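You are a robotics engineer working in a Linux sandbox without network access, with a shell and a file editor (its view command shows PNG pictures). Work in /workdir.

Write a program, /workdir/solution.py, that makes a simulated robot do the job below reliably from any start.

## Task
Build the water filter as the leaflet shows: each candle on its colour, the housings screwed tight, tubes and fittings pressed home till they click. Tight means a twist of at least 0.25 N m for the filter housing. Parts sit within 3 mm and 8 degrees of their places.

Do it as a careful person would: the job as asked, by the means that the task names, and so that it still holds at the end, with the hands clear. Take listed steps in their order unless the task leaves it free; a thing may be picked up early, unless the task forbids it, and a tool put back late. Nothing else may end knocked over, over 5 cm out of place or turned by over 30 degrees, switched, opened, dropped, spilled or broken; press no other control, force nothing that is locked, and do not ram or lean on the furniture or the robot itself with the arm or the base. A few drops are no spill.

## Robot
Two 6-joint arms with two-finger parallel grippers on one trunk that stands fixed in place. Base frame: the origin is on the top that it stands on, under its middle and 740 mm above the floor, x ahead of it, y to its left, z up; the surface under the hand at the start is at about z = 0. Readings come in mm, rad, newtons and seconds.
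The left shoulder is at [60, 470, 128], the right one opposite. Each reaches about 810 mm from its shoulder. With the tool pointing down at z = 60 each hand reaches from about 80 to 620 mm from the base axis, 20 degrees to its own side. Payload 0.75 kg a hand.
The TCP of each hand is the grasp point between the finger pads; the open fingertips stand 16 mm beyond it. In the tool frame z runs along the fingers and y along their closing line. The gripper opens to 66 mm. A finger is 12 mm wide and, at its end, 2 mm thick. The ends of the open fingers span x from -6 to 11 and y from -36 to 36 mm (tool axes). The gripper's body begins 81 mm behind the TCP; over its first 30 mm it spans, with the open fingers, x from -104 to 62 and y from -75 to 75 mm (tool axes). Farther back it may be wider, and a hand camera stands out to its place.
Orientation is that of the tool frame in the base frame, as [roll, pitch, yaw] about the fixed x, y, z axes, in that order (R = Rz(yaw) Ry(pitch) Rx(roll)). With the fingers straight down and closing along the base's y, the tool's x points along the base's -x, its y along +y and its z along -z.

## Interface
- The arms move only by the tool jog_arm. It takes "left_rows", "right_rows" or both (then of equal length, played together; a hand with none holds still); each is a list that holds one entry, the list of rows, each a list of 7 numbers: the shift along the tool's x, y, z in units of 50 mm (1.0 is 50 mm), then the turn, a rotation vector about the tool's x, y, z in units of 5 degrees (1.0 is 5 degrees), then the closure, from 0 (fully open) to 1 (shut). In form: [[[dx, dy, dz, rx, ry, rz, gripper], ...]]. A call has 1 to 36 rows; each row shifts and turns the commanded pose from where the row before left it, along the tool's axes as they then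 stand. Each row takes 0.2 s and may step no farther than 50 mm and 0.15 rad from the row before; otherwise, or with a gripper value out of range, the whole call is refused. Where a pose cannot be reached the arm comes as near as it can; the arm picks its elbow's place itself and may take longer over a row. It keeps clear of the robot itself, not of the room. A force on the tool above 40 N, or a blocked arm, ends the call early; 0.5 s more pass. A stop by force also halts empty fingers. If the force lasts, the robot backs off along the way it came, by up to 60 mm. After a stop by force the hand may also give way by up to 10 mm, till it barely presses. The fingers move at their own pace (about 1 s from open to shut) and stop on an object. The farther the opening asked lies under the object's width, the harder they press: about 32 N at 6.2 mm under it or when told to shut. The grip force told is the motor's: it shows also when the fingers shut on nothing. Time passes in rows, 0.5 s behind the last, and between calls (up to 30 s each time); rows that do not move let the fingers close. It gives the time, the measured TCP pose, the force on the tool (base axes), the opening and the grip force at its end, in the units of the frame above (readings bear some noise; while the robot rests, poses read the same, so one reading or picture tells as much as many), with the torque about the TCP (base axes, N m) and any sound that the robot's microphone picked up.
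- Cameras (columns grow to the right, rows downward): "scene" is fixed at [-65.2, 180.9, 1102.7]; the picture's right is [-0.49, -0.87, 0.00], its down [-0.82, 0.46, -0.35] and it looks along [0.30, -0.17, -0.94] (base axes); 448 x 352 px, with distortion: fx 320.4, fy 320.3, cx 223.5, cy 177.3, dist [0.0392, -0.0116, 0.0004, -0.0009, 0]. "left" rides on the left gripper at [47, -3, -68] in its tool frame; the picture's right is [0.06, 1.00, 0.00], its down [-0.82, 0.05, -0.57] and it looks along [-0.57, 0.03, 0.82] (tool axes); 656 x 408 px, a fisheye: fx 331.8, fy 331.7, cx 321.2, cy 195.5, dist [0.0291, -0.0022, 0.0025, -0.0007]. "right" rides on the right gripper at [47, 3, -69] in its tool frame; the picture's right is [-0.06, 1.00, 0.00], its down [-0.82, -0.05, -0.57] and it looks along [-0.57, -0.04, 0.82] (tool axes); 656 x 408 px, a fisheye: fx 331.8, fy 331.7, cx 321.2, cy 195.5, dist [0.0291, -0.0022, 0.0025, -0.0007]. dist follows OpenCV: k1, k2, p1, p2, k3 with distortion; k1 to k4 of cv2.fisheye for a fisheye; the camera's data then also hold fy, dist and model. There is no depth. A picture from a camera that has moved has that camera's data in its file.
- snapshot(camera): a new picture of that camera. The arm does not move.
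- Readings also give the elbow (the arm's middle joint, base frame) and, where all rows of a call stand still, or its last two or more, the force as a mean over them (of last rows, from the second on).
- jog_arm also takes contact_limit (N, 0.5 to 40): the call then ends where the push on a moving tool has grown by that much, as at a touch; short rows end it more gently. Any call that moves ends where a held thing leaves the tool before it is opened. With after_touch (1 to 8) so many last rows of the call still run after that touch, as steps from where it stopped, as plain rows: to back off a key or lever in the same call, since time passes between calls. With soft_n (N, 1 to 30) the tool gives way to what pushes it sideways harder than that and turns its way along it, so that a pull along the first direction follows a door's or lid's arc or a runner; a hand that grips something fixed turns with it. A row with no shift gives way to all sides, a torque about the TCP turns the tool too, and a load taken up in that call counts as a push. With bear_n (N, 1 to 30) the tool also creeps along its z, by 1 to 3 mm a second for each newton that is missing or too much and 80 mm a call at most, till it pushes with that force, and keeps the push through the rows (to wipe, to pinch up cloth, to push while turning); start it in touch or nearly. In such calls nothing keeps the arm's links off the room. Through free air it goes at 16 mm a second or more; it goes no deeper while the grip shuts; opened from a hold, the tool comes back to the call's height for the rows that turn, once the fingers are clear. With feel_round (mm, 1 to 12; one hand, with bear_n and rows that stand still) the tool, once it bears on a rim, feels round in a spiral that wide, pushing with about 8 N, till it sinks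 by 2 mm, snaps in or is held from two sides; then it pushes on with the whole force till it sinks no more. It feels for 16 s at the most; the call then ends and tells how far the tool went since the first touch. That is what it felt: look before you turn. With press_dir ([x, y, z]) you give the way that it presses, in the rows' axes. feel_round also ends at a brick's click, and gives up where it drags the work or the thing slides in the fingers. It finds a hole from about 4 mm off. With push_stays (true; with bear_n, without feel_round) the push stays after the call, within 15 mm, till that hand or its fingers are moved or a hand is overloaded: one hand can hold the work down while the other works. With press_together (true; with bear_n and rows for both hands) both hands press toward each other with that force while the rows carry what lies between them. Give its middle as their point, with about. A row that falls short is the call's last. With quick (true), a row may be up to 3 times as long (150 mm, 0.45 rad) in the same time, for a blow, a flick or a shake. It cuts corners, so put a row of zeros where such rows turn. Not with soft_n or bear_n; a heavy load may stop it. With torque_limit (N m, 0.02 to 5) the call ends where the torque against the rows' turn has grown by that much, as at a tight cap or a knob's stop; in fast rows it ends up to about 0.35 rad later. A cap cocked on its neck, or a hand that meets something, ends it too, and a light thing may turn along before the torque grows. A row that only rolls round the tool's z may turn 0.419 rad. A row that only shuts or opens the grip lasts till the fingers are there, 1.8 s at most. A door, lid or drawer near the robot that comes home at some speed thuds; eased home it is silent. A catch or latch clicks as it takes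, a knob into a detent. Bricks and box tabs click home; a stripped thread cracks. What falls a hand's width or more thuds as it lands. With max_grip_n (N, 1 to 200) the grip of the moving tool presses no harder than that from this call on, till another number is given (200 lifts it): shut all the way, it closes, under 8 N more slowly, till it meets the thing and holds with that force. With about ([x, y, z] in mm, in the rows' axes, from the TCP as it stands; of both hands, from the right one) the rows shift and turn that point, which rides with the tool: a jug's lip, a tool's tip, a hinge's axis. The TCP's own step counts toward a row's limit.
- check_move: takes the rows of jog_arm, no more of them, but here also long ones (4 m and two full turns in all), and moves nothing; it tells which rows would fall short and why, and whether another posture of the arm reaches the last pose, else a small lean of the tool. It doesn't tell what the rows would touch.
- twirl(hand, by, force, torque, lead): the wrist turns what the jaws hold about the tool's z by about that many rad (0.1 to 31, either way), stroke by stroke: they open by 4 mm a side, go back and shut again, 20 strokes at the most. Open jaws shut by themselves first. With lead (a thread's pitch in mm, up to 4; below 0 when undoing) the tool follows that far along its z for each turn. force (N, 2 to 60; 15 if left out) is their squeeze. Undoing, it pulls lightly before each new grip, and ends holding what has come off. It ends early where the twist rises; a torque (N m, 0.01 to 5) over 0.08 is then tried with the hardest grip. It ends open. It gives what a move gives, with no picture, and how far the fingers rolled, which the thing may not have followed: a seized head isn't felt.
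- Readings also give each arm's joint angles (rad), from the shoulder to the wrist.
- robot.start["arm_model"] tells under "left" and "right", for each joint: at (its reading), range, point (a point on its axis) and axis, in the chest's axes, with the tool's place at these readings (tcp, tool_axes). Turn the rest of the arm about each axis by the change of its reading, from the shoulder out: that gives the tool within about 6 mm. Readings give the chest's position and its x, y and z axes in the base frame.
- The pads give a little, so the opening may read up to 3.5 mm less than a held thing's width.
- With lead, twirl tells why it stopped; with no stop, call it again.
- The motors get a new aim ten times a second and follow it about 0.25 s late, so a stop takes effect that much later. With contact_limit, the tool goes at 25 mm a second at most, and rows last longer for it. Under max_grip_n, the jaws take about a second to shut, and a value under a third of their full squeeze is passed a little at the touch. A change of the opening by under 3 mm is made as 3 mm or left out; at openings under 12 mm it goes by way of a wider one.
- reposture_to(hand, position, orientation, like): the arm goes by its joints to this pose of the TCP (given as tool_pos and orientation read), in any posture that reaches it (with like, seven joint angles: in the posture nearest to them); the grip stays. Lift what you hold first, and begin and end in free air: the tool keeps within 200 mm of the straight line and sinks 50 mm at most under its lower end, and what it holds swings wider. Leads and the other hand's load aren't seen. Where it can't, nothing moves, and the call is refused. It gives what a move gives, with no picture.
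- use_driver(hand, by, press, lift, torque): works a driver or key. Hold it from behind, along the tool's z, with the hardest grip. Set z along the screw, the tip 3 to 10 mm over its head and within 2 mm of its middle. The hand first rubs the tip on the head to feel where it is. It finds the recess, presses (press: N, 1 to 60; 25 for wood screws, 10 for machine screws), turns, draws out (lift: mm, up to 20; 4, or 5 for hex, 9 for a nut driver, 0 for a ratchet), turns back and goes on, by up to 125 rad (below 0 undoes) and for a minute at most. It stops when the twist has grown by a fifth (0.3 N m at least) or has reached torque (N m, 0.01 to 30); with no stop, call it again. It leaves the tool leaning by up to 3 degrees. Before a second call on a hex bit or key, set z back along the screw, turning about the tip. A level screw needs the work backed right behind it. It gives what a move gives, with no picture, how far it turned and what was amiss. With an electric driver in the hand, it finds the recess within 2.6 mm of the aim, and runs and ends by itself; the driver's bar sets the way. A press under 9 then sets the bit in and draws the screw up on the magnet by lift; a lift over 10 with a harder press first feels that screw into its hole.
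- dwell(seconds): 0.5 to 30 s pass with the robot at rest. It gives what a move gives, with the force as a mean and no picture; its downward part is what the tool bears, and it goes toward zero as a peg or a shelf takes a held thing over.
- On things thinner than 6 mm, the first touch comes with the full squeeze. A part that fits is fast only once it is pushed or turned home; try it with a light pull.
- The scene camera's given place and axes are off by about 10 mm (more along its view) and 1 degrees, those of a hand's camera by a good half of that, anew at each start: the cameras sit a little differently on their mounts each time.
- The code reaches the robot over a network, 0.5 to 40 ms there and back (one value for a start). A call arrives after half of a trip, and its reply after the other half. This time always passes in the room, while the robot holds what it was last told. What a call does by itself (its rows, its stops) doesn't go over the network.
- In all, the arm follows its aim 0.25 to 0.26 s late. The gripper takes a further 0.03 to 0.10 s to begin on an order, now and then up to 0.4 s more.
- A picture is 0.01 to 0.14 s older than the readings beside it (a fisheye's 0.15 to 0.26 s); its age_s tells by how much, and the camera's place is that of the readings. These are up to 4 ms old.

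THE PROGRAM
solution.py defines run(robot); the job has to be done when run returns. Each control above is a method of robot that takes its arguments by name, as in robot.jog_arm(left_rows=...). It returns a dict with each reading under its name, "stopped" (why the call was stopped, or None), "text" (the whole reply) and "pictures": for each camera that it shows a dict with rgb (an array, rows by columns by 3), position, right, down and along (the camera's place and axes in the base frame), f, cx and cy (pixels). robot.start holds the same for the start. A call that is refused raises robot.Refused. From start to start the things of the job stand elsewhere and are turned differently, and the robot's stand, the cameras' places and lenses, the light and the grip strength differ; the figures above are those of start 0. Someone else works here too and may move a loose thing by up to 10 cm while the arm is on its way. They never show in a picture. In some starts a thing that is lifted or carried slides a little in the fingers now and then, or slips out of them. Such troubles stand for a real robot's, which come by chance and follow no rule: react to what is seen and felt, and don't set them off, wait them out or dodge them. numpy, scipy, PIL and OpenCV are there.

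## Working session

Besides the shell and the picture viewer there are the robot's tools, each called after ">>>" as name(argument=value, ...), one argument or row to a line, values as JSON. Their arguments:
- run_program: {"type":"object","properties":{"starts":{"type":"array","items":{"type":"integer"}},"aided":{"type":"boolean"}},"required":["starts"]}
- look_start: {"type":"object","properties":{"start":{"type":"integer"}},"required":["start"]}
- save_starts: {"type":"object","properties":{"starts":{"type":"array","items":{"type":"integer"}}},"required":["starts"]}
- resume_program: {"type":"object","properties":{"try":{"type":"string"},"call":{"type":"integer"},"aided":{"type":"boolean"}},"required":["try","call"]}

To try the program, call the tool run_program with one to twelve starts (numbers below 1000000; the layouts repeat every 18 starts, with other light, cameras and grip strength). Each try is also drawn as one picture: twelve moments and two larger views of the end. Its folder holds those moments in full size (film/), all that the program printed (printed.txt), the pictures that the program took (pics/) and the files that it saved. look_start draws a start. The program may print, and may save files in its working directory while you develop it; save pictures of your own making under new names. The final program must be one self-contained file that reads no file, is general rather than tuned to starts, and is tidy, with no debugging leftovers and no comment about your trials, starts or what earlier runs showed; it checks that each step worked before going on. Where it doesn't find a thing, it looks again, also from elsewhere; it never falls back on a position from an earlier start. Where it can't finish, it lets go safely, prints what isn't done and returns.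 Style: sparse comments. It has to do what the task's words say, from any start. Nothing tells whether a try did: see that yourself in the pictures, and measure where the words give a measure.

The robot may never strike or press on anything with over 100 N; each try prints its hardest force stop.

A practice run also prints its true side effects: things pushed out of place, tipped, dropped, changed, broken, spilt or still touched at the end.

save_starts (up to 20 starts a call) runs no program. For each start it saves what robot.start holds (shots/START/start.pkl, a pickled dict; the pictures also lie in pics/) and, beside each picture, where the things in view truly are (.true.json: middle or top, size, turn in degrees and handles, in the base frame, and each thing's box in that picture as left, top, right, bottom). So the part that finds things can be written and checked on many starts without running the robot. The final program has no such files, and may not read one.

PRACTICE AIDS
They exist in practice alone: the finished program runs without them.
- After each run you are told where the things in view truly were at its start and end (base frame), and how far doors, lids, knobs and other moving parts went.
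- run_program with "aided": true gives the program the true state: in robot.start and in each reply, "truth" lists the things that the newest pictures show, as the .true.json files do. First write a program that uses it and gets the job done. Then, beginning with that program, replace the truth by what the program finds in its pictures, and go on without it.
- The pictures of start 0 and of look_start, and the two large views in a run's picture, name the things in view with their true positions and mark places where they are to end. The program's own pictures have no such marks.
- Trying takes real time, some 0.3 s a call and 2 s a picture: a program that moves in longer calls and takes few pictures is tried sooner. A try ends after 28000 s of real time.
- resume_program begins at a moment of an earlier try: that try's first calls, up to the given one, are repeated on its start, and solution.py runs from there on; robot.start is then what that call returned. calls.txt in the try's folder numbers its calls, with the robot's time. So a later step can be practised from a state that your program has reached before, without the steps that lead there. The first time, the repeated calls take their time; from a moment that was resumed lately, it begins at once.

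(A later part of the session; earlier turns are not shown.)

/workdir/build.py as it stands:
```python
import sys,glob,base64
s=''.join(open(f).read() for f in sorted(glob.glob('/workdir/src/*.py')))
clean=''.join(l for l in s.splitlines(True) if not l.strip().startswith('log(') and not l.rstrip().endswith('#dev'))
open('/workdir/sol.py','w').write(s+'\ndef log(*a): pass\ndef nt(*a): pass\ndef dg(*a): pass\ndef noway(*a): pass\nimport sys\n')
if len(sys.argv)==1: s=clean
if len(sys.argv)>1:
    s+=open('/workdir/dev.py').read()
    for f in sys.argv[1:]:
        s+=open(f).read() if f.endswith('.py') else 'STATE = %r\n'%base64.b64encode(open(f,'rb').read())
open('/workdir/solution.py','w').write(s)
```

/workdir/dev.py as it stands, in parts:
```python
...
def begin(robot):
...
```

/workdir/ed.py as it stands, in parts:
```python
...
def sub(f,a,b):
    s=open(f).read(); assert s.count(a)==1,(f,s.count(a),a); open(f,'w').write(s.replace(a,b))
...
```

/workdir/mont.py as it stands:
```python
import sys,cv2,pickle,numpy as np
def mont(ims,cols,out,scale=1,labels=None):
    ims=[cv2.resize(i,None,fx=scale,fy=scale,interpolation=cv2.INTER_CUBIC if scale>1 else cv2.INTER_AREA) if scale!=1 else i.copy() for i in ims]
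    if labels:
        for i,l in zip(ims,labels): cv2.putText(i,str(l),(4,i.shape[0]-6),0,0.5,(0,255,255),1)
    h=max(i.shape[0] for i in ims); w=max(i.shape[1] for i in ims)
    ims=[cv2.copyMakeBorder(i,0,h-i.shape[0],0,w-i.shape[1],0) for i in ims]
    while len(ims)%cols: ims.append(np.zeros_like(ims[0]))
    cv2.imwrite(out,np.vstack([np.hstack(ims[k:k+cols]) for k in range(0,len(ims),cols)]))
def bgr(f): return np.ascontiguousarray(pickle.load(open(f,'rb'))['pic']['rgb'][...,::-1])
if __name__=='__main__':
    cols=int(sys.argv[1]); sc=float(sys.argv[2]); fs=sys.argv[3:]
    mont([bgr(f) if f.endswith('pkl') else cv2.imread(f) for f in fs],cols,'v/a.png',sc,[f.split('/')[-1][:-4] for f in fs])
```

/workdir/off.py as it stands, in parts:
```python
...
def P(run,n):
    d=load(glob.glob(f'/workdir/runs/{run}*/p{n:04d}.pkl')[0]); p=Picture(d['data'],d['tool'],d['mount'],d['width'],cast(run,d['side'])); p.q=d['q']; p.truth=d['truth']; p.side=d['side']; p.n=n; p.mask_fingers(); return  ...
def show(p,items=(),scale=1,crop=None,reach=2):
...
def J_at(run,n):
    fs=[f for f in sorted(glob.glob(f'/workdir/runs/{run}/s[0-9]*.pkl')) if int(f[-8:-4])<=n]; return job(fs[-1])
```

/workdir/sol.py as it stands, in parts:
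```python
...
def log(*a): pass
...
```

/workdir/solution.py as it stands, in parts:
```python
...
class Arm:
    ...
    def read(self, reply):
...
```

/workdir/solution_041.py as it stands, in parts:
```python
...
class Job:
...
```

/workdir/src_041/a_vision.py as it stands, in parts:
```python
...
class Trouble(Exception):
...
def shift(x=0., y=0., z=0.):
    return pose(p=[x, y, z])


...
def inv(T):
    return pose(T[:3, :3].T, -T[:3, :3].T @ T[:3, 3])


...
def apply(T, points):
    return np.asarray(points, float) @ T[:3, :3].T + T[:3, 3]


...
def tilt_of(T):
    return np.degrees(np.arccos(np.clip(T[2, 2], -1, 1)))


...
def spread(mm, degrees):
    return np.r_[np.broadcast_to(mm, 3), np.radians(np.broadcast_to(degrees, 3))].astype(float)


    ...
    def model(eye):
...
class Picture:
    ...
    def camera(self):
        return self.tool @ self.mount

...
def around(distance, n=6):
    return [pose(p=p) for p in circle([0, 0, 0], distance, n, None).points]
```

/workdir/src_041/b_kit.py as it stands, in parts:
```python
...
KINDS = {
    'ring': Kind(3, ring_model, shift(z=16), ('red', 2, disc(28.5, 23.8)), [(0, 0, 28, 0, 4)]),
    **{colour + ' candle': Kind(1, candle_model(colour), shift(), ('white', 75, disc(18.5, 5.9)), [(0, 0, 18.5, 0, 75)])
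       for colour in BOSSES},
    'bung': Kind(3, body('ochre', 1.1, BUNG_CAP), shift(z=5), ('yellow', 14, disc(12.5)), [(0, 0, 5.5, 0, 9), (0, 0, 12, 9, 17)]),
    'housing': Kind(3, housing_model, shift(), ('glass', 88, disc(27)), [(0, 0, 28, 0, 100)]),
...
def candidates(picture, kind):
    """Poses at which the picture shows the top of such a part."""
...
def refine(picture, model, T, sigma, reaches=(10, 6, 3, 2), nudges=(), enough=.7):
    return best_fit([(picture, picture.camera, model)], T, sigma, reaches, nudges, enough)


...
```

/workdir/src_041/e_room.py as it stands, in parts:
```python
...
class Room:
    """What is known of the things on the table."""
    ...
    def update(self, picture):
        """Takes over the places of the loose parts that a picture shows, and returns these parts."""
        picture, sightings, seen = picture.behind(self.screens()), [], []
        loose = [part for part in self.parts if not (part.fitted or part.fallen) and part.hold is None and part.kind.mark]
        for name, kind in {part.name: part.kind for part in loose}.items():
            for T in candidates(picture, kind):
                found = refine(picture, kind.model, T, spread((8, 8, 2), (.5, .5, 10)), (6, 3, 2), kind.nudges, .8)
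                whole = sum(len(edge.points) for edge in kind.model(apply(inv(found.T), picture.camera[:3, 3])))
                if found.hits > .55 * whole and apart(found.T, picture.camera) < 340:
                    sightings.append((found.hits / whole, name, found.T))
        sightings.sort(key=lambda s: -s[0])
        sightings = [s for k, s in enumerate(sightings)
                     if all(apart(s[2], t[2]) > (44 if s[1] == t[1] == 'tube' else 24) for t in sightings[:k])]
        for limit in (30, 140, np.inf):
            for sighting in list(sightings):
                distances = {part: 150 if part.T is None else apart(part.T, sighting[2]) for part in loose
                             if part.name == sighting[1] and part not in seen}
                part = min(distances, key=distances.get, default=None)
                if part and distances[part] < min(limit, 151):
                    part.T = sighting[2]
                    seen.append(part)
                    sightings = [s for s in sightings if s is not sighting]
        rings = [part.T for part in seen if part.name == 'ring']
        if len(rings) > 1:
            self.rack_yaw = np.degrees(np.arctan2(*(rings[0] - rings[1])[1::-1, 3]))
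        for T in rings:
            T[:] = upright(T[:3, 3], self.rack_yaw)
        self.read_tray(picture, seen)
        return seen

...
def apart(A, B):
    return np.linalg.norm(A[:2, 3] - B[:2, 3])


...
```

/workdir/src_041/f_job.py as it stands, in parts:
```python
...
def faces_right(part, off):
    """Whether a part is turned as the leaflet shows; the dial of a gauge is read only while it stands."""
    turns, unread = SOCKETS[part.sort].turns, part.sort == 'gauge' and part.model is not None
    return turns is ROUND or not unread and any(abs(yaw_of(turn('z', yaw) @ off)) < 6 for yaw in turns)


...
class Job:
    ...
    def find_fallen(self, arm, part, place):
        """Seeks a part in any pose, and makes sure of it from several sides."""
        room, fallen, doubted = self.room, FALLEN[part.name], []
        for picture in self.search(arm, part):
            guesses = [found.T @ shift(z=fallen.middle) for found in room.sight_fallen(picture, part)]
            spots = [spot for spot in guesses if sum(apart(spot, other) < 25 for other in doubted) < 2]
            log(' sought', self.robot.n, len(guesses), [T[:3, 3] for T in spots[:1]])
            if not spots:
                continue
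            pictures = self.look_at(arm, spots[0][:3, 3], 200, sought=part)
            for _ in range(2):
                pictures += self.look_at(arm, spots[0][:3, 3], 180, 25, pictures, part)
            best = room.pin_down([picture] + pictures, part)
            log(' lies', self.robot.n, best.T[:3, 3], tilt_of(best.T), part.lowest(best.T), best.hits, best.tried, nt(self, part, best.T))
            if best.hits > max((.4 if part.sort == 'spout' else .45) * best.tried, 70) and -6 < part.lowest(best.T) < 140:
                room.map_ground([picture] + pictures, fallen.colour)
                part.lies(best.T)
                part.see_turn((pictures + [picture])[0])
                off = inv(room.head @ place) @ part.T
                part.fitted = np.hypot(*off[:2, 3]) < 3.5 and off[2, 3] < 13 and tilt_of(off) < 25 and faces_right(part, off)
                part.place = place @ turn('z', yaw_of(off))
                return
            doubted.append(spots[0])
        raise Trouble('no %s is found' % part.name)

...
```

```bash
cd /workdir && rm -rf runs/0[0-3]* runs/040_* && cat > exp_prep.py <<'E'
def run(robot):
    Job.find=lambda J,arm,part: log('MISSING',part.name)
    J=begin(robot)
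    for p in J.room.parts: log(p.name, None if p.T is None else p.T[:3,3])
E
python3 build.py exp_prep.py
```

```text
(no output)
```

>>> run_program(
  starts=[171,153,135,167,149,166],
  aided=true,
)

```text
start 171: the program ran to its end; ended at 77 s after 64 calls; force stops 0; side effects: none; picture: runs/042_start171/film.png
truly, at the start (base frame, mm): sealing ring middle [198.0, -441.0, 18.0], turned -88.0 degrees; sediment candle middle [456.0, -116.0, 38.0], turned -92.0 degrees; candle bung middle [269.0, -547.0, 14.0], turned -81.0 degrees; sealing ring middle [286.0, -439.0, 18.0], turned -88.0 degrees; carbon candle middle [423.0, 31.0, 38.0], turned -100.0 degrees; candle bung middle [326.0, -538.0, 14.0], turned -81.0 degrees; sealing ring middle [374.0, -436.0, 18.0], turned -88.0 degrees; mineral candle middle [391.0, -33.0, 38.0], turned -78.0 degrees; candle bung middle [384.0, -528.0, 14.0], turned -81.0 degrees; filter housing middle [470.0, -181.0, 50.0], turned -85.0 degrees; filter housing middle [423.0, -264.0, 50.0], turned -84.0 degrees; filter housing middle [454.0, -375.0, 50.0], turned -86.0 degrees; link tube middle [214.0, 156.0, 32.0], turned -97.0 degrees; link tube middle [263.0, 149.0, 32.0], turned -97.0 degrees; inlet elbow middle [353.0, 121.0, 25.0], turned -97.0 degrees; pressure gauge middle [323.0, 168.0, 26.0], turned -97.0 degrees
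truly, at the end (base frame, mm): sealing ring middle [198.0, -441.0, 18.0], turned -88.0 degrees; sediment candle middle [456.0, -116.0, 38.0], turned -92.0 degrees; candle bung middle [269.0, -547.0, 14.0], turned -81.0 degrees; sealing ring middle [286.0, -439.0, 18.0], turned -88.0 degrees; carbon candle middle [423.0, 31.0, 38.0], turned -100.0 degrees; candle bung middle [326.0, -538.0, 14.0], turned -81.0 degrees; sealing ring middle [374.0, -436.0, 18.0], turned -88.0 degrees; mineral candle middle [391.0, -33.0, 38.0], turned -78.0 degrees; candle bung middle [384.0, -528.0, 14.0], turned -81.0 degrees; filter housing middle [470.0, -181.0, 50.0], turned -85.0 degrees; filter housing middle [423.0, -264.0, 50.0], turned -84.0 degrees; filter housing middle [454.0, -375.0, 50.0], turned -86.0 degrees; link tube middle [214.0, 156.0, 32.0], turned -97.0 degrees; link tube middle [263.0, 149.0, 32.0], turned -97.0 degrees; inlet elbow middle [353.0, 121.0, 25.0], turned -97.0 degrees; pressure gauge middle [323.0, 168.0, 26.0], turned -97.0 degrees

start 153: the program ran to its end; ended at 80 s after 64 calls; force stops 0; side effects: none; picture: runs/042_start153/film.png
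truly, at the start (base frame, mm): sealing ring middle [198.0, -441.0, 18.0], turned -88.0 degrees; sediment candle middle [456.0, -116.0, 38.0], turned -92.0 degrees; candle bung middle [269.0, -547.0, 14.0], turned -81.0 degrees; sealing ring middle [286.0, -439.0, 18.0], turned -88.0 degrees; carbon candle middle [423.0, 31.0, 38.0], turned -100.0 degrees; candle bung middle [326.0, -538.0, 14.0], turned -81.0 degrees; sealing ring middle [374.0, -436.0, 18.0], turned -88.0 degrees; mineral candle middle [391.0, -33.0, 38.0], turned -78.0 degrees; candle bung middle [384.0, -529.0, 14.0], turned -81.0 degrees; filter housing middle [470.0, -181.0, 50.0], turned -85.0 degrees; filter housing middle [423.0, -264.0, 50.0], turned -84.0 degrees; filter housing middle [454.0, -375.0, 50.0], turned -86.0 degrees; link tube middle [214.0, 156.0, 32.0], turned -97.0 degrees; link tube middle [263.0, 149.0, 32.0], turned -97.0 degrees; inlet elbow middle [353.0, 121.0, 25.0], turned -97.0 degrees; pressure gauge middle [323.0, 167.0, 26.0], turned -97.0 degrees
truly, at the end (base frame, mm): sealing ring middle [198.0, -441.0, 18.0], turned -88.0 degrees; sediment candle middle [456.0, -116.0, 38.0], turned -92.0 degrees; candle bung middle [269.0, -547.0, 14.0], turned -81.0 degrees; sealing ring middle [286.0, -439.0, 18.0], turned -88.0 degrees; carbon candle middle [423.0, 31.0, 38.0], turned -100.0 degrees; candle bung middle [326.0, -538.0, 14.0], turned -81.0 degrees; sealing ring middle [374.0, -436.0, 18.0], turned -88.0 degrees; mineral candle middle [391.0, -33.0, 38.0], turned -78.0 degrees; candle bung middle [384.0, -529.0, 14.0], turned -81.0 degrees; filter housing middle [470.0, -181.0, 50.0], turned -85.0 degrees; filter housing middle [423.0, -264.0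, 50.0], turned -84.0 degrees; filter housing middle [454.0, -375.0, 50.0], turned -86.0 degrees; link tube middle [214.0, 156.0, 32.0], turned -97.0 degrees; link tube middle [263.0, 149.0, 32.0], turned -97.0 degrees; inlet elbow middle [353.0, 121.0, 25.0], turned -97.0 degrees; pressure gauge middle [323.0, 167.0, 26.0], turned -97.0 degrees

start 135: the program ran to its end; ended at 77 s after 64 calls; force stops 0; side effects: none; picture: runs/042_start135/film.png
truly, at the start (base frame, mm): sealing ring middle [198.0, -441.0, 18.0], turned -88.0 degrees; sediment candle middle [456.0, -116.0, 38.0], turned -92.0 degrees; candle bung middle [269.0, -547.0, 14.0], turned -81.0 degrees; sealing ring middle [286.0, -439.0, 18.0], turned -88.0 degrees; carbon candle middle [423.0, 31.0, 38.0], turned -100.0 degrees; candle bung middle [326.0, -538.0, 14.0], turned -81.0 degrees; sealing ring middle [374.0, -436.0, 18.0], turned -88.0 degrees; mineral candle middle [391.0, -33.0, 38.0], turned -78.0 degrees; candle bung middle [384.0, -528.0, 14.0], turned -81.0 degrees; filter housing middle [470.0, -181.0, 50.0], turned -85.0 degrees; filter housing middle [423.0, -264.0, 50.0], turned -84.0 degrees; filter housing middle [454.0, -375.0, 50.0], turned -86.0 degrees; link tube middle [214.0, 156.0, 32.0], turned -97.0 degrees; link tube middle [263.0, 149.0, 32.0], turned -97.0 degrees; inlet elbow middle [353.0, 121.0, 25.0], turned -97.0 degrees; pressure gauge middle [323.0, 168.0, 26.0], turned -97.0 degrees
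truly, at the end (base frame, mm): sealing ring middle [198.0, -441.0, 18.0], turned -88.0 degrees; sediment candle middle [456.0, -116.0, 38.0], turned -92.0 degrees; candle bung middle [269.0, -547.0, 14.0], turned -81.0 degrees; sealing ring middle [286.0, -439.0, 18.0], turned -88.0 degrees; carbon candle middle [423.0, 31.0, 38.0], turned -100.0 degrees; candle bung middle [326.0, -538.0, 14.0], turned -81.0 degrees; sealing ring middle [374.0, -436.0, 18.0], turned -88.0 degrees; mineral candle middle [391.0, -33.0, 38.0], turned -78.0 degrees; candle bung middle [384.0, -528.0, 14.0], turned -81.0 degrees; filter housing middle [470.0, -181.0, 50.0], turned -85.0 degrees; filter housing middle [423.0, -264.0, 50.0], turned -84.0 degrees; filter housing middle [454.0, -375.0, 50.0], turned -86.0 degrees; link tube middle [214.0, 156.0, 32.0], turned -97.0 degrees; link tube middle [263.0, 149.0, 32.0], turned -97.0 degrees; inlet elbow middle [353.0, 121.0, 25.0], turned -97.0 degrees; pressure gauge middle [323.0, 168.0, 26.0], turned -97.0 degrees

start 167: the program ran to its end; ended at 79 s after 65 calls; force stops 0; side effects: none; picture: runs/042_start167/film.png
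truly, at the start (base frame, mm): sealing ring middle [293.0, -440.0, 18.0], turned -84.0 degrees; sediment candle middle [453.0, -64.0, 38.0], turned -83.0 degrees; candle bung middle [252.0, -543.0, 14.0], turned -72.0 degrees; sealing ring middle [381.0, -430.0, 18.0], turned -84.0 degrees; carbon candle middle [429.0, 81.0, 38.0], turned -58.0 degrees; candle bung middle [307.0, -525.0, 14.0], turned -72.0 degrees; sealing ring middle [468.0, -421.0, 18.0], turned -84.0 degrees; mineral candle middle [437.0, -1.0, 38.0], turned -68.0 degrees; candle bung middle [362.0, -508.0, 14.0], turned -72.0 degrees; filter housing middle [423.0, -158.0, 50.0], turned -69.0 degrees; filter housing middle [467.0, -249.0, 50.0], turned -95.0 degrees; filter housing middle [458.0, -341.0, 50.0], turned -94.0 degrees; link tube middle [285.0, 169.0, 32.0], turned -87.0 degrees; link tube middle [335.0, 171.0, 32.0], turned -87.0 degrees; inlet elbow middle [429.0, 159.0, 25.0], turned -87.0 degrees; pressure gauge middle [391.0, 199.0, 26.0], turned -87.0 degrees
truly, at the end (base frame, mm): sealing ring middle [293.0, -440.0, 18.0], turned -84.0 degrees; sediment candle middle [453.0, -64.0, 38.0], turned -83.0 degrees; candle bung middle [252.0, -543.0, 14.0], turned -72.0 degrees; sealing ring middle [381.0, -430.0, 18.0], turned -84.0 degrees; carbon candle middle [429.0, 81.0, 38.0], turned -58.0 degrees; candle bung middle [307.0, -525.0, 14.0], turned -72.0 degrees; sealing ring middle [468.0, -421.0, 18.0], turned -84.0 degrees; mineral candle middle [437.0, -1.0, 38.0], turned -68.0 degrees; candle bung middle [362.0, -508.0, 14.0], turned -72.0 degrees; filter housing middle [423.0, -158.0, 50.0], turned -69.0 degrees; filter housing middle [467.0, -249.0, 50.0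], turned -95.0 degrees; filter housing middle [458.0, -341.0, 50.0], turned -94.0 degrees; link tube middle [285.0, 169.0, 32.0], turned -87.0 degrees; link tube middle [335.0, 171.0, 32.0], turned -87.0 degrees; inlet elbow middle [429.0, 159.0, 25.0], turned -87.0 degrees; pressure gauge middle [391.0, 199.0, 26.0], turned -87.0 degrees

start 149: the program ran to its end; ended at 78 s after 64 calls; force stops 0; side effects: none; picture: runs/042_start149/film.png
truly, at the start (base frame, mm): sealing ring middle [293.0, -440.0, 18.0], turned -84.0 degrees; sediment candle middle [453.0, -64.0, 38.0], turned -83.0 degrees; candle bung middle [252.0, -543.0, 14.0], turned -72.0 degrees; sealing ring middle [381.0, -430.0, 18.0], turned -84.0 degrees; carbon candle middle [429.0, 81.0, 38.0], turned -58.0 degrees; candle bung middle [307.0, -525.0, 14.0], turned -72.0 degrees; sealing ring middle [468.0, -420.0, 18.0], turned -84.0 degrees; mineral candle middle [437.0, -1.0, 38.0], turned -68.0 degrees; candle bung middle [362.0, -508.0, 14.0], turned -72.0 degrees; filter housing middle [424.0, -158.0, 50.0], turned -69.0 degrees; filter housing middle [467.0, -248.0, 50.0], turned -95.0 degrees; filter housing middle [458.0, -341.0, 50.0], turned -94.0 degrees; link tube middle [285.0, 169.0, 32.0], turned -87.0 degrees; link tube middle [335.0, 171.0, 32.0], turned -87.0 degrees; inlet elbow middle [429.0, 159.0, 25.0], turned -87.0 degrees; pressure gauge middle [391.0, 199.0, 26.0], turned -87.0 degrees
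truly, at the end (base frame, mm): sealing ring middle [293.0, -440.0, 18.0], turned -84.0 degrees; sediment candle middle [453.0, -64.0, 38.0], turned -83.0 degrees; candle bung middle [252.0, -543.0, 14.0], turned -72.0 degrees; sealing ring middle [381.0, -430.0, 18.0], turned -84.0 degrees; carbon candle middle [429.0, 81.0, 38.0], turned -58.0 degrees; candle bung middle [307.0, -525.0, 14.0], turned -72.0 degrees; sealing ring middle [468.0, -420.0, 18.0], turned -84.0 degrees; mineral candle middle [437.0, -1.0, 38.0], turned -68.0 degrees; candle bung middle [362.0, -508.0, 14.0], turned -72.0 degrees; filter housing middle [424.0, -158.0, 50.0], turned -69.0 degrees; filter housing middle [467.0, -248.0, 50.0], turned -95.0 degrees; filter housing middle [458.0, -341.0, 50.0], turned -94.0 degrees; link tube middle [285.0, 169.0, 32.0], turned -87.0 degrees; link tube middle [335.0, 171.0, 32.0], turned -87.0 degrees; inlet elbow middle [429.0, 159.0, 25.0], turned -87.0 degrees; pressure gauge middle [391.0, 199.0, 26.0], turned -87.0 degrees

start 166: the program ran to its end; ended at 79 s after 64 calls; force stops 0; side effects: none; picture: runs/042_start166/film.png
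truly, at the start (base frame, mm): sealing ring middle [240.0, -451.0, 18.0], turned -97.0 degrees; sediment candle middle [389.0, -117.0, 38.0], turned -97.0 degrees; candle bung middle [164.0, -557.0, 14.0], turned -94.0 degrees; sealing ring middle [328.0, -461.0, 18.0], turned -97.0 degrees; carbon candle middle [378.0, 23.0, 38.0], turned -95.0 degrees; candle bung middle [222.0, -562.0, 14.0], turned -94.0 degrees; sealing ring middle [415.0, -472.0, 18.0], turned -97.0 degrees; mineral candle middle [423.0, -37.0, 38.0], turned -102.0 degrees; candle bung middle [280.0, -566.0, 14.0], turned -94.0 degrees; filter housing middle [408.0, -197.0, 50.0], turned -85.0 degrees; filter housing middle [405.0, -275.0, 50.0], turned -98.0 degrees; filter housing middle [451.0, -357.0, 50.0], turned -88.0 degrees; link tube middle [231.0, 116.0, 32.0], turned -87.0 degrees; link tube middle [281.0, 119.0, 32.0], turned -87.0 degrees; inlet elbow middle [374.0, 107.0, 25.0], turned -87.0 degrees; pressure gauge middle [336.0, 148.0, 26.0], turned -87.0 degrees
truly, at the end (base frame, mm): sealing ring middle [240.0, -451.0, 18.0], turned -97.0 degrees; sediment candle middle [389.0, -117.0, 38.0], turned -97.0 degrees; candle bung middle [164.0, -557.0, 14.0], turned -94.0 degrees; sealing ring middle [328.0, -461.0, 18.0], turned -97.0 degrees; carbon candle middle [378.0, 23.0, 38.0], turned -95.0 degrees; candle bung middle [222.0, -562.0, 14.0], turned -94.0 degrees; sealing ring middle [415.0, -472.0, 18.0], turned -97.0 degrees; mineral candle middle [423.0, -37.0, 38.0], turned -102.0 degrees; candle bung middle [280.0, -566.0, 14.0], turned -94.0 degrees; filter housing middle [408.0, -197.0, 50.0], turned -85.0 degrees; filter housing middle [405.0, -275.0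, 50.0], turned -98.0 degrees; filter housing middle [451.0, -357.0, 50.0], turned -88.0 degrees; link tube middle [231.0, 116.0, 32.0], turned -87.0 degrees; link tube middle [281.0, 119.0, 32.0], turned -87.0 degrees; inlet elbow middle [374.0, 107.0, 25.0], turned -87.0 degrees; pressure gauge middle [336.0, 148.0, 26.0], turned -87.0 degrees
```

```bash
cd /workdir && grep -H "MISSING\|None" runs/042_*/log.txt; cat > t1.py <<'E'
from off import *
kind=KINDS['housing']
ims=[]
for s,xy in (('171',(470,-181)),('153',(470,-181)),('135',(470,-181)),('167',(467,-249)),('149',(467,-249))):
    run='042_start'+s
    for f in sorted(glob.glob(f'runs/{run}/p0*.pkl')):
        n=int(f[-8:-4])
        p=P(run,n); T=shift(*xy)
        c=[round(apart(T,C)) for C in candidates(p,kind) if apart(T,C)<40]
        found=refine(p,kind.model,T,spread((8,8,2),(.5,.5,10)),(6,3,2),kind.nudges,.8)
        whole=sum(len(e.points) for e in kind.model(apply(inv(found.T),p.camera[:3,3])))
        if found.tried>.5*whole: print(s,n,c,found.hits,found.tried,whole,found.T[:3,3],round(apart(found.T,p.camera)))
        if s=='171' and 26<n<36: ims.append(show(p,[(found.T,kind.model)],2,(apply(T,[0,0,50]),120)))
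mont(ims,3,'v/a.png')
E
python3 t1.py
```

```text
runs/042_start153/log.txt:MISSING housing
runs/042_start153/log.txt:housing None
runs/042_start171/log.txt:MISSING housing
runs/042_start171/log.txt:housing None
171 4 [] 20 161 162 [ 473.35 -179.84    0.37] 242
171 7 [] 42 166 164 [ 466.92 -180.15    0.57] 244
171 10 [] 48 176 176 [ 472.11 -178.85    1.78] 315
171 16 [] 53 164 170 [ 468.35 -182.32   -0.6 ] 225
171 19 [] 32 171 171 [ 465.99 -181.27   -0.17] 281
171 22 [] 15 153 169 [ 459.74 -176.54   -0.71] 259
171 28 [31, 18] 24 116 162 [ 473.77 -187.93    1.05] 236
171 31 [] 26 116 156 [ 470.67 -179.94    0.5 ] 211
171 34 [17] 29 163 163 [ 467.61 -184.98   -0.78] 264
171 44 [19, 33] 103 170 171 [ 473.94 -189.79    1.99] 335
171 47 [] 76 92 173 [ 476.68 -189.54    0.21] 321
171 50 [34, 18] 132 172 171 [ 469.48 -186.97    3.78] 337
171 53 [23, 25] 37 153 169 [ 474.29 -188.58    1.53] 281
171 56 [19, 34] 75 122 168 [ 472.32 -188.8     3.07] 309
171 59 [] 73 176 177 [ 471.42 -193.01    1.55] 465
171 62 [] 49 178 178 [ 473.85 -187.81    1.78] 529
153 4 [29] 38 161 161 [ 473.13 -179.23   -0.31] 240
153 7 [33] 54 164 164 [ 466.07 -183.47    0.32] 243
153 10 [] 49 174 173 [ 469.48 -180.45    0.54] 311
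153 16 [26] 27 169 169 [ 467.91 -179.07   -0.54] 223
153 19 [] 37 171 171 [ 467.99 -178.35   -0.24] 277
153 22 [] 15 147 171 [ 475.55 -182.78    1.12] 275
153 25 [15] 15 99 168 [ 468.06 -182.77   -0.01] 320
153 28 [17, 31] 28 126 161 [ 474.47 -188.37    0.92] 233
153 31 [38] 28 124 157 [ 468.37 -181.38   -0.15] 202
153 34 [16] 29 165 165 [ 471.7  -175.52    0.73] 270
153 44 [18, 30] 75 170 170 [ 474.12 -188.33    1.51] 335
153 50 [38] 127 172 173 [ 470.31 -187.65    4.4 ] 338
153 53 [18, 27] 90 148 168 [ 474.26 -189.8     1.55] 282
153 56 [17, 31] 88 125 169 [ 471.16 -187.72    3.99] 306
153 59 [] 76 175 177 [ 470.78 -190.49    2.23] 465
153 62 [] 56 178 176 [ 473.71 -187.47    1.48] 529
135 4 [36] 31 160 159 [ 470.69 -181.04    0.78] 237
135 7 [40] 24 163 162 [ 460.89 -179.38   -0.5 ] 236
135 10 [] 48 176 176 [ 467.96 -181.66   -0.09] 305
135 16 [26] 53 152 168 [ 468.48 -177.57    0.16] 220
135 19 [] 41 172 172 [ 472.11 -183.12    1.22] 289
135 22 [] 56 168 170 [ 462.81 -181.27   -1.16] 262
135 25 [17] 29 132 167 [ 471.   -181.     -0.23] 321
135 28 [16, 31] 29 132 161 [ 474.88 -187.36    1.15] 234
135 31 [40, 32] 34 131 158 [ 468.26 -181.87    0.27] 210
135 34 [17] 21 164 166 [ 472.72 -176.45    0.71] 276
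135 44 [25, 28] 82 171 171 [ 475.   -189.81    1.97] 335
135 47 [] 77 93 173 [ 473.99 -186.84    1.02] 317
135 50 [32] 59 173 173 [ 475.27 -188.18    2.84] 343
135 53 [27, 22] 34 166 167 [ 472.3  -178.92   -0.54] 270
135 56 [30, 30] 68 121 169 [ 476.67 -193.55   -0.06] 315
135 59 [] 70 175 175 [ 470.07 -190.84    1.72] 459
135 62 [] 50 178 176 [ 472.92 -187.      1.13] 524
167 5 [8, 39] 116 160 160 [ 467.35 -245.38   -3.13] 247
167 8 [8] 84 125 161 [ 464.41 -245.4    -0.48] 224
167 11 [] 75 111 172 [ 461.47 -247.43    2.78] 266
167 14 [8] 53 117 156 [ 463.94 -245.24   -0.14] 154
167 20 [7] 96 172 171 [ 470.57 -245.4    -1.91] 298
167 23 [9] 149 167 168 [ 466.55 -246.14   -3.83] 257
167 26 [11] 113 135 167 [ 473.02 -249.66   -0.99] 318
167 29 [1] 139 164 164 [ 469.37 -250.36   -0.34] 260
167 32 [0] 116 154 154 [ 469.61 -250.08   -1.31] 185
167 35 [4, 34] 105 148 158 [ 468.48 -251.86   -0.52] 213
167 45 [] 49 175 174 [ 468.04 -256.63    0.44] 409
167 48 [] 13 101 175 [ 461.44 -250.25   -0.39] 368
167 51 [31] 14 173 174 [ 463.82 -245.53   -0.37] 385
167 57 [] 28 173 173 [ 464.4  -246.61    0.04] 374
167 60 [] 96 177 179 [ 468.19 -249.01   -0.36] 526
167 63 [] 77 179 179 [ 464.1  -246.76   -0.5 ] 576
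149 4 [16] 79 161 160 [ 458.48 -249.94   -0.29] 240
149 7 [16] 67 123 163 [ 458.84 -249.97   -0.06] 221
149 10 [] 56 107 172 [ 452.36 -252.88    3.15] 261
149 13 [11] 63 121 155 [ 464.68 -251.22   -0.84] 159
149 19 [21] 56 170 171 [ 459.26 -245.04   -0.29] 287
149 22 [18] 43 168 168 [ 461.58 -246.1    -0.82] 254
149 25 [12] 114 136 166 [ 472.75 -249.94   -1.09] 320
149 28 [2] 141 164 164 [ 469.23 -250.56   -0.24] 266
149 31 [2, 28] 118 153 154 [ 469.9  -250.77   -0.77] 190
149 34 [5, 33] 121 157 156 [ 468.9  -251.35   -1.09] 208
149 44 [] 40 173 174 [ 465.87 -248.52   -0.33] 402
149 47 [] 13 95 175 [ 475.48 -251.77    1.24] 377
149 50 [30] 21 161 174 [ 460.81 -247.76   -0.18] 379
149 56 [] 34 174 173 [ 466.73 -254.38    0.31] 381
149 59 [] 76 177 178 [ 468.21 -249.94   -0.47] 527
149 62 [] 82 175 177 [ 464.23 -245.71   -0.55] 578
```

View /workdir/v/a.png

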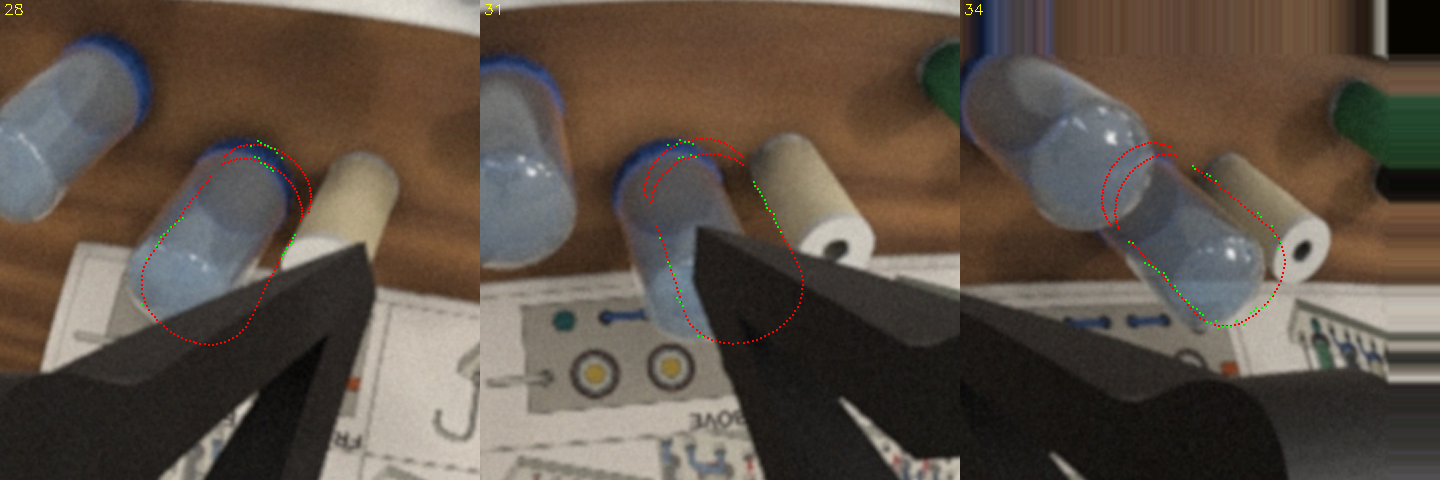

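```bash
cd /workdir && ls runs | tail -7 && diff -rq src src_041; cat > t1.py <<'E'
from off import *
kind=KINDS['housing']
ims=[]
for s,xy in (('171',(472,-192)),('153',(472,-192)),('135',(472,-192))):
    run='042_start'+s
    for f in sorted(glob.glob(f'runs/{run}/p0*.pkl')):
        n=int(f[-8:-4])
        if n>40: continue
        p=P(run,n); T=shift(*xy); items=[]
        for C in candidates(p,kind)+[T]:
            if apart(T,C)<45:
                out=[]
                for reaches,nudges in (((6,3,2),[]),((12,6,3,2),[]),((6,3,2),around(8))):
                    found=refine(p,kind.model,C,spread((8,8,2),(.5,.5,10)),reaches,nudges,.8)
                    whole=sum(len(e.points) for e in kind.model(apply(inv(found.T),p.camera[:3,3])))
                    out.append('%.2f %s'%(found.hits/whole,found.T[:2,3].round()))
                print(s,n,'T' if C is T else 'c',C[:2,3].round(),out); items.append((found.T,kind.model))
        if s=='171' and n in (4,7,16,28,31,34): ims.append(show(p,items[:1],2,(apply(T,[0,0,50]),120)))
mont(ims,3,'v/a.png')
E
python3 t1.py
```

```text
041_start175
042_start135
042_start149
042_start153
042_start166
042_start167
042_start171
171 4 T [ 472. -192.] ['0.15 [ 477. -192.]', '0.17 [ 460. -188.]', '0.21 [ 479. -185.]']
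171 7 T [ 472. -192.] ['0.19 [ 473. -189.]', '0.24 [ 473. -187.]', '0.19 [ 473. -189.]']
171 10 T [ 472. -192.] ['0.23 [ 461. -193.]', '0.21 [ 463. -193.]', '0.28 [ 476. -195.]']
171 13 T [ 472. -192.] ['0.02 [ 474. -196.]', '0.01 [ 474. -197.]', '0.02 [ 474. -196.]']
171 16 T [ 472. -192.] ['0.16 [ 476. -195.]', '0.25 [ 472. -185.]', '0.33 [ 469. -182.]']
171 19 T [ 472. -192.] ['0.14 [ 467. -190.]', '0.24 [ 457. -184.]', '0.25 [ 456. -190.]']
171 22 T [ 472. -192.] ['0.13 [ 478. -194.]', '0.19 [ 473. -196.]', '0.18 [ 468. -196.]']
171 25 c [ 471. -205.] ['0.54 [ 474. -197.]', '0.54 [ 474. -197.]', '0.54 [ 474. -197.]']
171 25 T [ 472. -192.] ['0.55 [ 474. -197.]', '0.56 [ 474. -197.]', '0.55 [ 474. -197.]']
171 28 c [ 439. -181.] ['0.13 [ 440. -182.]', '0.25 [ 440. -174.]', '0.26 [ 439. -173.]']
171 28 c [ 465. -199.] ['0.61 [ 472. -197.]', '0.65 [ 471. -197.]', '0.61 [ 472. -197.]']
171 28 T [ 472. -192.] ['0.64 [ 471. -197.]', '0.61 [ 471. -197.]', '0.64 [ 471. -197.]']
171 31 T [ 472. -192.] ['0.52 [ 471. -198.]', '0.56 [ 470. -198.]', '0.52 [ 471. -198.]']
171 34 c [ 470. -198.] ['0.38 [ 469. -199.]', '0.38 [ 469. -199.]', '0.38 [ 469. -199.]']
171 34 c [ 450. -230.] ['0.21 [ 452. -228.]', '0.22 [ 452. -228.]', '0.21 [ 452. -228.]']
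171 34 T [ 472. -192.] ['0.39 [ 469. -198.]', '0.39 [ 469. -198.]', '0.39 [ 469. -198.]']
171 37 T [ 472. -192.] ['0.00 [ 472. -192.]', '0.00 [ 472. -192.]', '0.00 [ 472. -192.]']
171 40 T [ 472. -192.] ['0.00 [ 472. -192.]', '0.00 [ 472. -192.]', '0.00 [ 472. -192.]']
153 4 c [ 442. -175.] ['0.71 [ 443. -172.]', '0.70 [ 443. -172.]', '0.71 [ 443. -172.]']
153 4 T [ 472. -192.] ['0.21 [ 477. -192.]', '0.19 [ 478. -190.]', '0.21 [ 477. -192.]']
153 7 c [ 437. -178.] ['0.72 [ 443. -176.]', '0.69 [ 443. -177.]', '0.72 [ 443. -176.]']
153 7 T [ 472. -192.] ['0.21 [ 467. -189.]', '0.23 [ 468. -186.]', '0.34 [ 465. -183.]']
153 10 T [ 472. -192.] ['0.33 [ 465. -193.]', '0.34 [ 463. -193.]', '0.33 [ 465. -193.]']
153 13 T [ 472. -192.] ['0.00 [ 472. -192.]', '0.00 [ 472. -192.]', '0.02 [ 476. -200.]']
153 16 c [ 445. -189.] ['0.55 [ 448. -187.]', '0.55 [ 448. -187.]', '0.55 [ 448. -187.]']
153 16 T [ 472. -192.] ['0.28 [ 473. -191.]', '0.26 [ 473. -190.]', '0.28 [ 473. -191.]']
153 19 T [ 472. -192.] ['0.11 [ 471. -193.]', '0.22 [ 473. -200.]', '0.28 [ 465. -198.]']
153 22 c [ 429. -179.] ['0.71 [ 442. -181.]', '0.60 [ 436. -179.]', '0.71 [ 442. -181.]']
153 22 T [ 472. -192.] ['0.23 [ 471. -193.]', '0.23 [ 471. -193.]', '0.23 [ 471. -193.]']
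153 25 c [ 470. -196.] ['0.65 [ 473. -197.]', '0.68 [ 473. -197.]', '0.65 [ 473. -197.]']
153 25 T [ 472. -192.] ['0.66 [ 473. -197.]', '0.66 [ 473. -197.]', '0.66 [ 473. -197.]']
153 28 c [ 468. -198.] ['0.77 [ 472. -198.]', '0.76 [ 472. -198.]', '0.77 [ 472. -198.]']
153 28 c [ 440. -178.] ['0.27 [ 442. -175.]', '0.27 [ 440. -174.]', '0.27 [ 442. -175.]']
153 28 T [ 472. -192.] ['0.78 [ 472. -198.]', '0.76 [ 472. -198.]', '0.78 [ 472. -198.]']
153 31 c [ 446. -211.] ['0.15 [ 445. -212.]', '0.20 [ 456. -204.]', '0.21 [ 455. -204.]']
153 31 T [ 472. -192.] ['0.68 [ 470. -198.]', '0.71 [ 470. -198.]', '0.68 [ 470. -198.]']
153 34 c [ 469. -197.] ['0.42 [ 469. -199.]', '0.41 [ 469. -199.]', '0.42 [ 469. -199.]']
153 34 c [ 451. -231.] ['0.24 [ 455. -229.]', '0.28 [ 455. -229.]', '0.24 [ 455. -229.]']
153 34 T [ 472. -192.] ['0.41 [ 469. -198.]', '0.40 [ 469. -199.]', '0.41 [ 469. -198.]']
153 37 T [ 472. -192.] ['0.00 [ 472. -192.]', '0.00 [ 472. -192.]', '0.00 [ 472. -192.]']
153 40 T [ 472. -192.] ['0.00 [ 472. -192.]', '0.00 [ 472. -192.]', '0.00 [ 472. -192.]']
135 4 c [ 438. -164.] ['0.54 [ 443. -161.]', '0.60 [ 443. -160.]', '0.54 [ 443. -161.]']
135 4 T [ 472. -192.] ['0.16 [ 471. -196.]', '0.22 [ 473. -198.]', '0.21 [ 472. -182.]']
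135 7 T [ 472. -192.] ['0.12 [ 464. -194.]', '0.13 [ 460. -192.]', '0.16 [ 485. -194.]']
135 10 T [ 472. -192.] ['0.23 [ 481. -192.]', '0.22 [ 483. -191.]', '0.23 [ 481. -192.]']
135 13 T [ 472. -192.] ['0.03 [ 473. -194.]', '0.02 [ 473. -195.]', '0.03 [ 473. -194.]']
135 16 c [ 444. -178.] ['0.51 [ 446. -176.]', '0.48 [ 446. -175.]', '0.51 [ 446. -176.]']
135 16 T [ 472. -192.] ['0.13 [ 470. -190.]', '0.13 [ 475. -190.]', '0.24 [ 473. -180.]']
135 19 T [ 472. -192.] ['0.29 [ 469. -191.]', '0.27 [ 470. -191.]', '0.29 [ 469. -191.]']
135 22 T [ 472. -192.] ['0.15 [ 477. -196.]', '0.13 [ 482. -192.]', '0.27 [ 464. -182.]']
135 25 c [ 473. -197.] ['0.84 [ 473. -197.]', '0.84 [ 473. -197.]', '0.84 [ 473. -197.]']
135 25 T [ 472. -192.] ['0.82 [ 473. -197.]', '0.84 [ 473. -197.]', '0.82 [ 473. -197.]']
135 28 c [ 469. -197.] ['0.74 [ 472. -198.]', '0.77 [ 472. -198.]', '0.74 [ 472. -198.]']
135 28 c [ 439. -179.] ['0.16 [ 444. -178.]', '0.32 [ 437. -173.]', '0.33 [ 436. -172.]']
135 28 T [ 472. -192.] ['0.75 [ 472. -198.]', '0.74 [ 473. -198.]', '0.75 [ 472. -198.]']
135 31 c [ 445. -212.] ['0.20 [ 445. -212.]', '0.18 [ 454. -205.]', '0.20 [ 445. -212.]']
135 31 c [ 475. -212.] ['0.20 [ 474. -211.]', '0.16 [ 471. -212.]', '0.66 [ 470. -198.]']
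135 31 T [ 472. -192.] ['0.68 [ 470. -198.]', '0.69 [ 470. -198.]', '0.68 [ 470. -198.]']
135 34 c [ 469. -198.] ['0.41 [ 469. -201.]', '0.40 [ 469. -200.]', '0.41 [ 469. -201.]']
135 34 c [ 451. -230.] ['0.25 [ 455. -227.]', '0.28 [ 456. -226.]', '0.25 [ 455. -227.]']
135 34 T [ 472. -192.] ['0.42 [ 469. -200.]', '0.42 [ 469. -200.]', '0.42 [ 469. -200.]']
135 37 T [ 472. -192.] ['0.00 [ 472. -192.]', '0.00 [ 472. -192.]', '0.00 [ 472. -192.]']
135 40 T [ 472. -192.] ['0.00 [ 472. -192.]', '0.00 [ 472. -192.]', '0.00 [ 472. -192.]']
```

View /workdir/v/a.png

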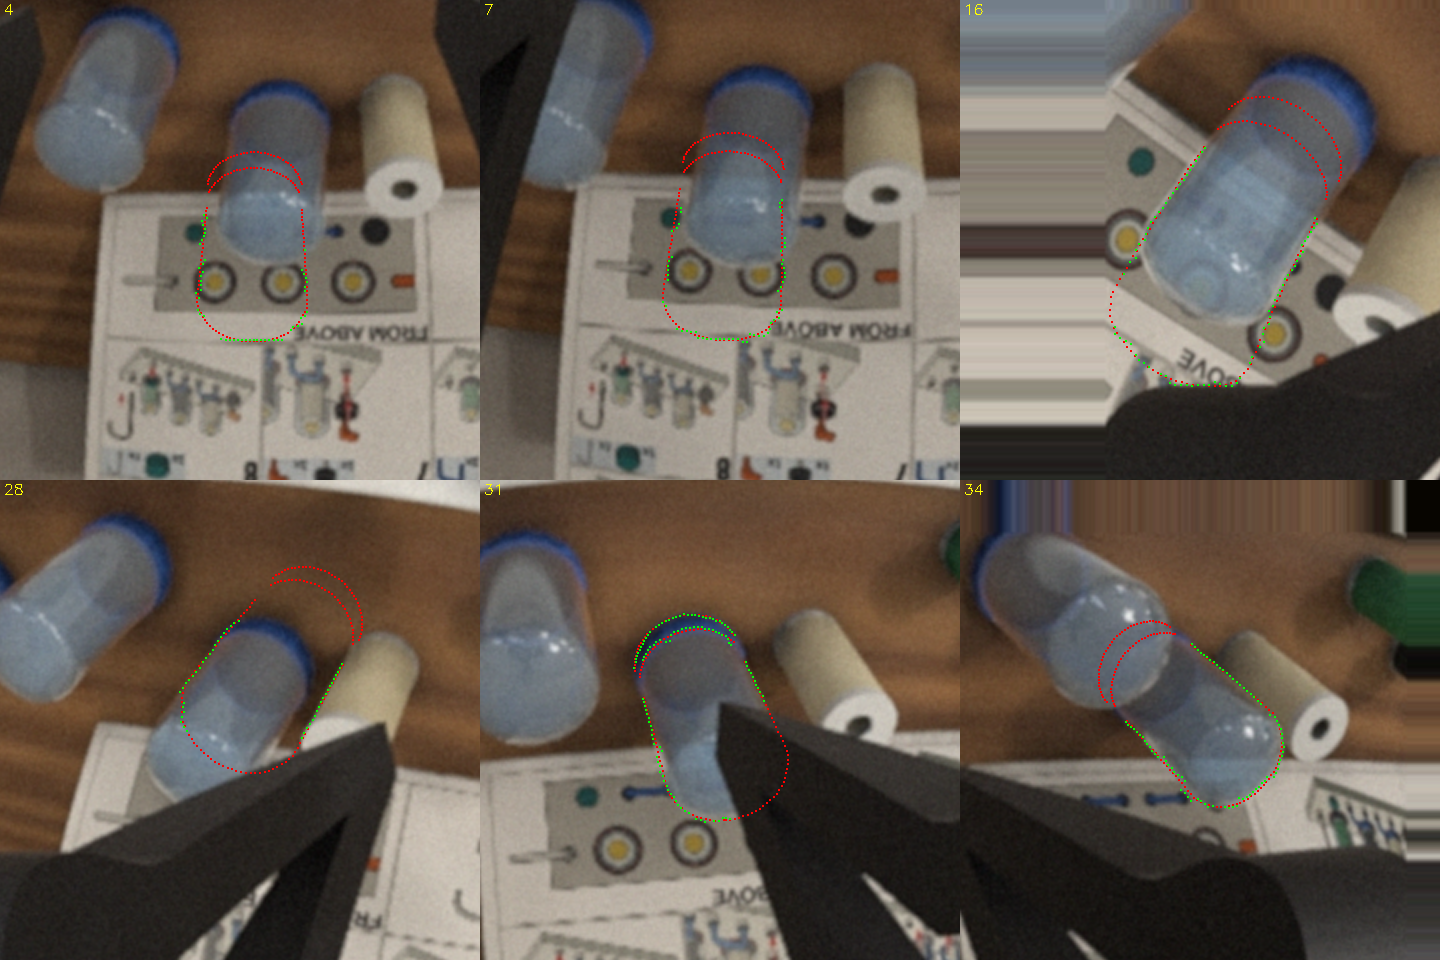

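```bash
cd /workdir && cat ed.py && cat > t2.py <<'E'
from off import *
for d in sorted(glob.glob('runs/042_*')):
    run=d[5:]; J=J_at(run,99); room=Room([J.right,J.left]); room.head=J.room.head
    ns=[int(f[-8:-4]) for f in sorted(glob.glob(d+'/p0*.pkl'))]
    ps=[P(run,n) for n in ns]; ps=[p for p in ps if p.side=='right'][-6:]+ps[-2:]
    out=[]
    for p in ps:
        seen=room.update(p); out.append([None if q.T is None else int(q.T[1,3]) for q in room.parts if q.name=='housing'])
    print(run,out,[q.name for q in room.parts if q.T is None])
E
python3 t2.py
python3 - <<'E'
from ed import *
sub(R,"""        for limit in (30, 140, np.inf):
            for sighting in list(sightings):
                distances = {part: 150 if part.T is None else apart(part.T, sighting[2]) for part in loose""","""        for limit in (30, 150):
            for sighting in list(sightings):
                distances = {part: 35 if part.T is None else apart(part.T, sighting[2]) for part in loose""")
sub(R,"distances[part] < min(limit, 151)","distances[part] < limit")
sub(F,"""                part.fitted = np.hypot(*off[:2, 3]) < 3.5 and off[2, 3] < 13 and tilt_of(off) < 25 and faces_right(part, off)
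""","""                play = 9 if part.sort == 'bung' and off[2, 3] < 5 else 3.5
                part.fitted = np.hypot(*off[:2, 3]) < play and -8 < off[2, 3] < 13 and tilt_of(off) < 25 and faces_right(part, off)
""")
E
python3 build.py exp.py; echo; python3 t2.py; cat ds.py
```

```text
A,B,C,D,R,F=['/workdir/src/'+n for n in ('a_vision.py','b_kit.py','c_arm.py','d_calib.py','e_room.py','f_job.py')]
def sub(f,a,b):
    s=open(f).read(); assert s.count(a)==1,(f,s.count(a),a); open(f,'w').write(s.replace(a,b))
def between(f,a,z,b):
    s=open(f).read(); assert s.count(a)==1,(f,s.count(a),a); i=s.index(a); j=s.index(z,i+len(a)) if z else len(s); open(f,'w').write(s[:i]+b+s[j:])
042_start135 [[-196, -279, None], [-197, -280, None], [-197, -279, None], [-197, -280, -391], [-197, -280, -391], [-197, -280, -391], [-197, -280, -391], [-197, -280, -391]] []
042_start149 [[-250, None, None], [-250, -159, None], [-250, -160, -343], [-251, -163, -343], [-251, -163, -343], [-251, -163, -343], [-251, -163, -343], [-251, -163, -343]] []
042_start153 [[-279, -196, None], [-280, -197, None], [-279, -197, None], [-390, -197, None], [-390, -197, None], [-391, -197, None], [-391, -197, None], [-391, -197, None]] ['housing']
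042_start166 [[-272, -193, None], [-273, -193, None], [-270, -191, -353], [-270, -191, -351], [-270, -191, -351], [-270, -191, -351], [-270, -191, -351], [-270, -191, -351]] []
042_start167 [[-249, None, None], [-250, -159, None], [-250, -159, -342], [-252, -162, -342], [-252, -162, -342], [-252, -162, -342], [-252, -162, -342], [-252, -162, -342]] []
042_start171 [[-279, None, None], [-279, -197, None], [-279, -197, None], [-390, -197, None], [-390, -197, None], [-391, -197, None], [-391, -197, None], [-391, -197, None]] ['housing']

042_start135 [[-196, -279, None], [-197, -280, None], [-197, -279, None], [-197, -280, -391], [-197, -280, -391], [-197, -280, -391], [-197, -280, -391], [-197, -280, -391]] []
042_start149 [[-250, None, None], [-250, -159, None], [-250, -160, -343], [-251, -163, -343], [-251, -163, -343], [-251, -163, -343], [-251, -163, -343], [-251, -163, -343]] []
042_start153 [[-279, -196, None], [-280, -197, None], [-279, -197, None], [-279, -197, -390], [-279, -197, -390], [-279, -197, -391], [-279, -197, -391], [-279, -197, -391]] []
042_start166 [[-272, -193, None], [-273, -193, None], [-270, -191, -353], [-270, -191, -351], [-270, -191, -351], [-270, -191, -351], [-270, -191, -351], [-270, -191, -351]] []
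042_start167 [[-249, None, None], [-250, -159, None], [-250, -159, -342], [-252, -162, -342], [-252, -162, -342], [-252, -162, -342], [-252, -162, -342], [-252, -162, -342]] []
042_start171 [[-279, None, None], [-279, -197, None], [-279, -197, None], [-279, -197, -390], [-279, -197, -390], [-279, -197, -391], [-279, -197, -391], [-279, -197, -391]] []
import sys,glob,re,collections
S=collections.defaultdict(list); other=[]
for d in sorted(glob.glob('runs/%s*'%sys.argv[1]),key=lambda d:int(d.split('start')[1])):
    L=open(d+'/log.txt').read(); s=d.split('start')[1]
    for sec in L.split('===== ')[1:]:
        name=re.match(r'[a-z ]+',sec)[0].strip(); n=re.search(r'\d+',sec)[0]; fl='FAILED' in sec
        tr=[t.replace('the ','').replace(name,'').strip()[:14] for t in re.findall(r'TROUBLE \d+ (.*)',sec) if t!='dropped']+re.findall(r'\n (aside|shoving) ',sec)
        tr=','.join('%s*%d'%kv if kv[1]>1 else kv[0] for kv in collections.Counter(tr).items())+' TB'*('Traceback' in sec)
        if 'FORCED DROP' in sec or 'left the tool' in sec: S[name.split()[-1]].append((fl,'%s@%s'%(s,n)+('[%s]'%tr if tr else '')))
        elif fl or tr: other.append('%s %s@%s[%s]%s'%(name.split()[-1],s,n,tr,'FAIL'*fl))
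for k,v in S.items(): print(k,'ok %d/%d'%(sum(not f for f,_ in v),len(v)),*[t for f,t in v if not f and '[' in t],'\n   FAIL',*[t for f,t in v if f])
print('OTHER',*other)
```

```bash
cd /workdir && python3 - <<'E'
from ed import *
sub(F,"< play and -8 < off[2, 3] < 13","< play and off[2, 3] < 13")
E
python3 build.py exp.py && python3 -c "import ast;ast.parse(open('solution.py').read())" && rm -rf runs/042_* runs/041_*/pics
```

```text
(no output)
```

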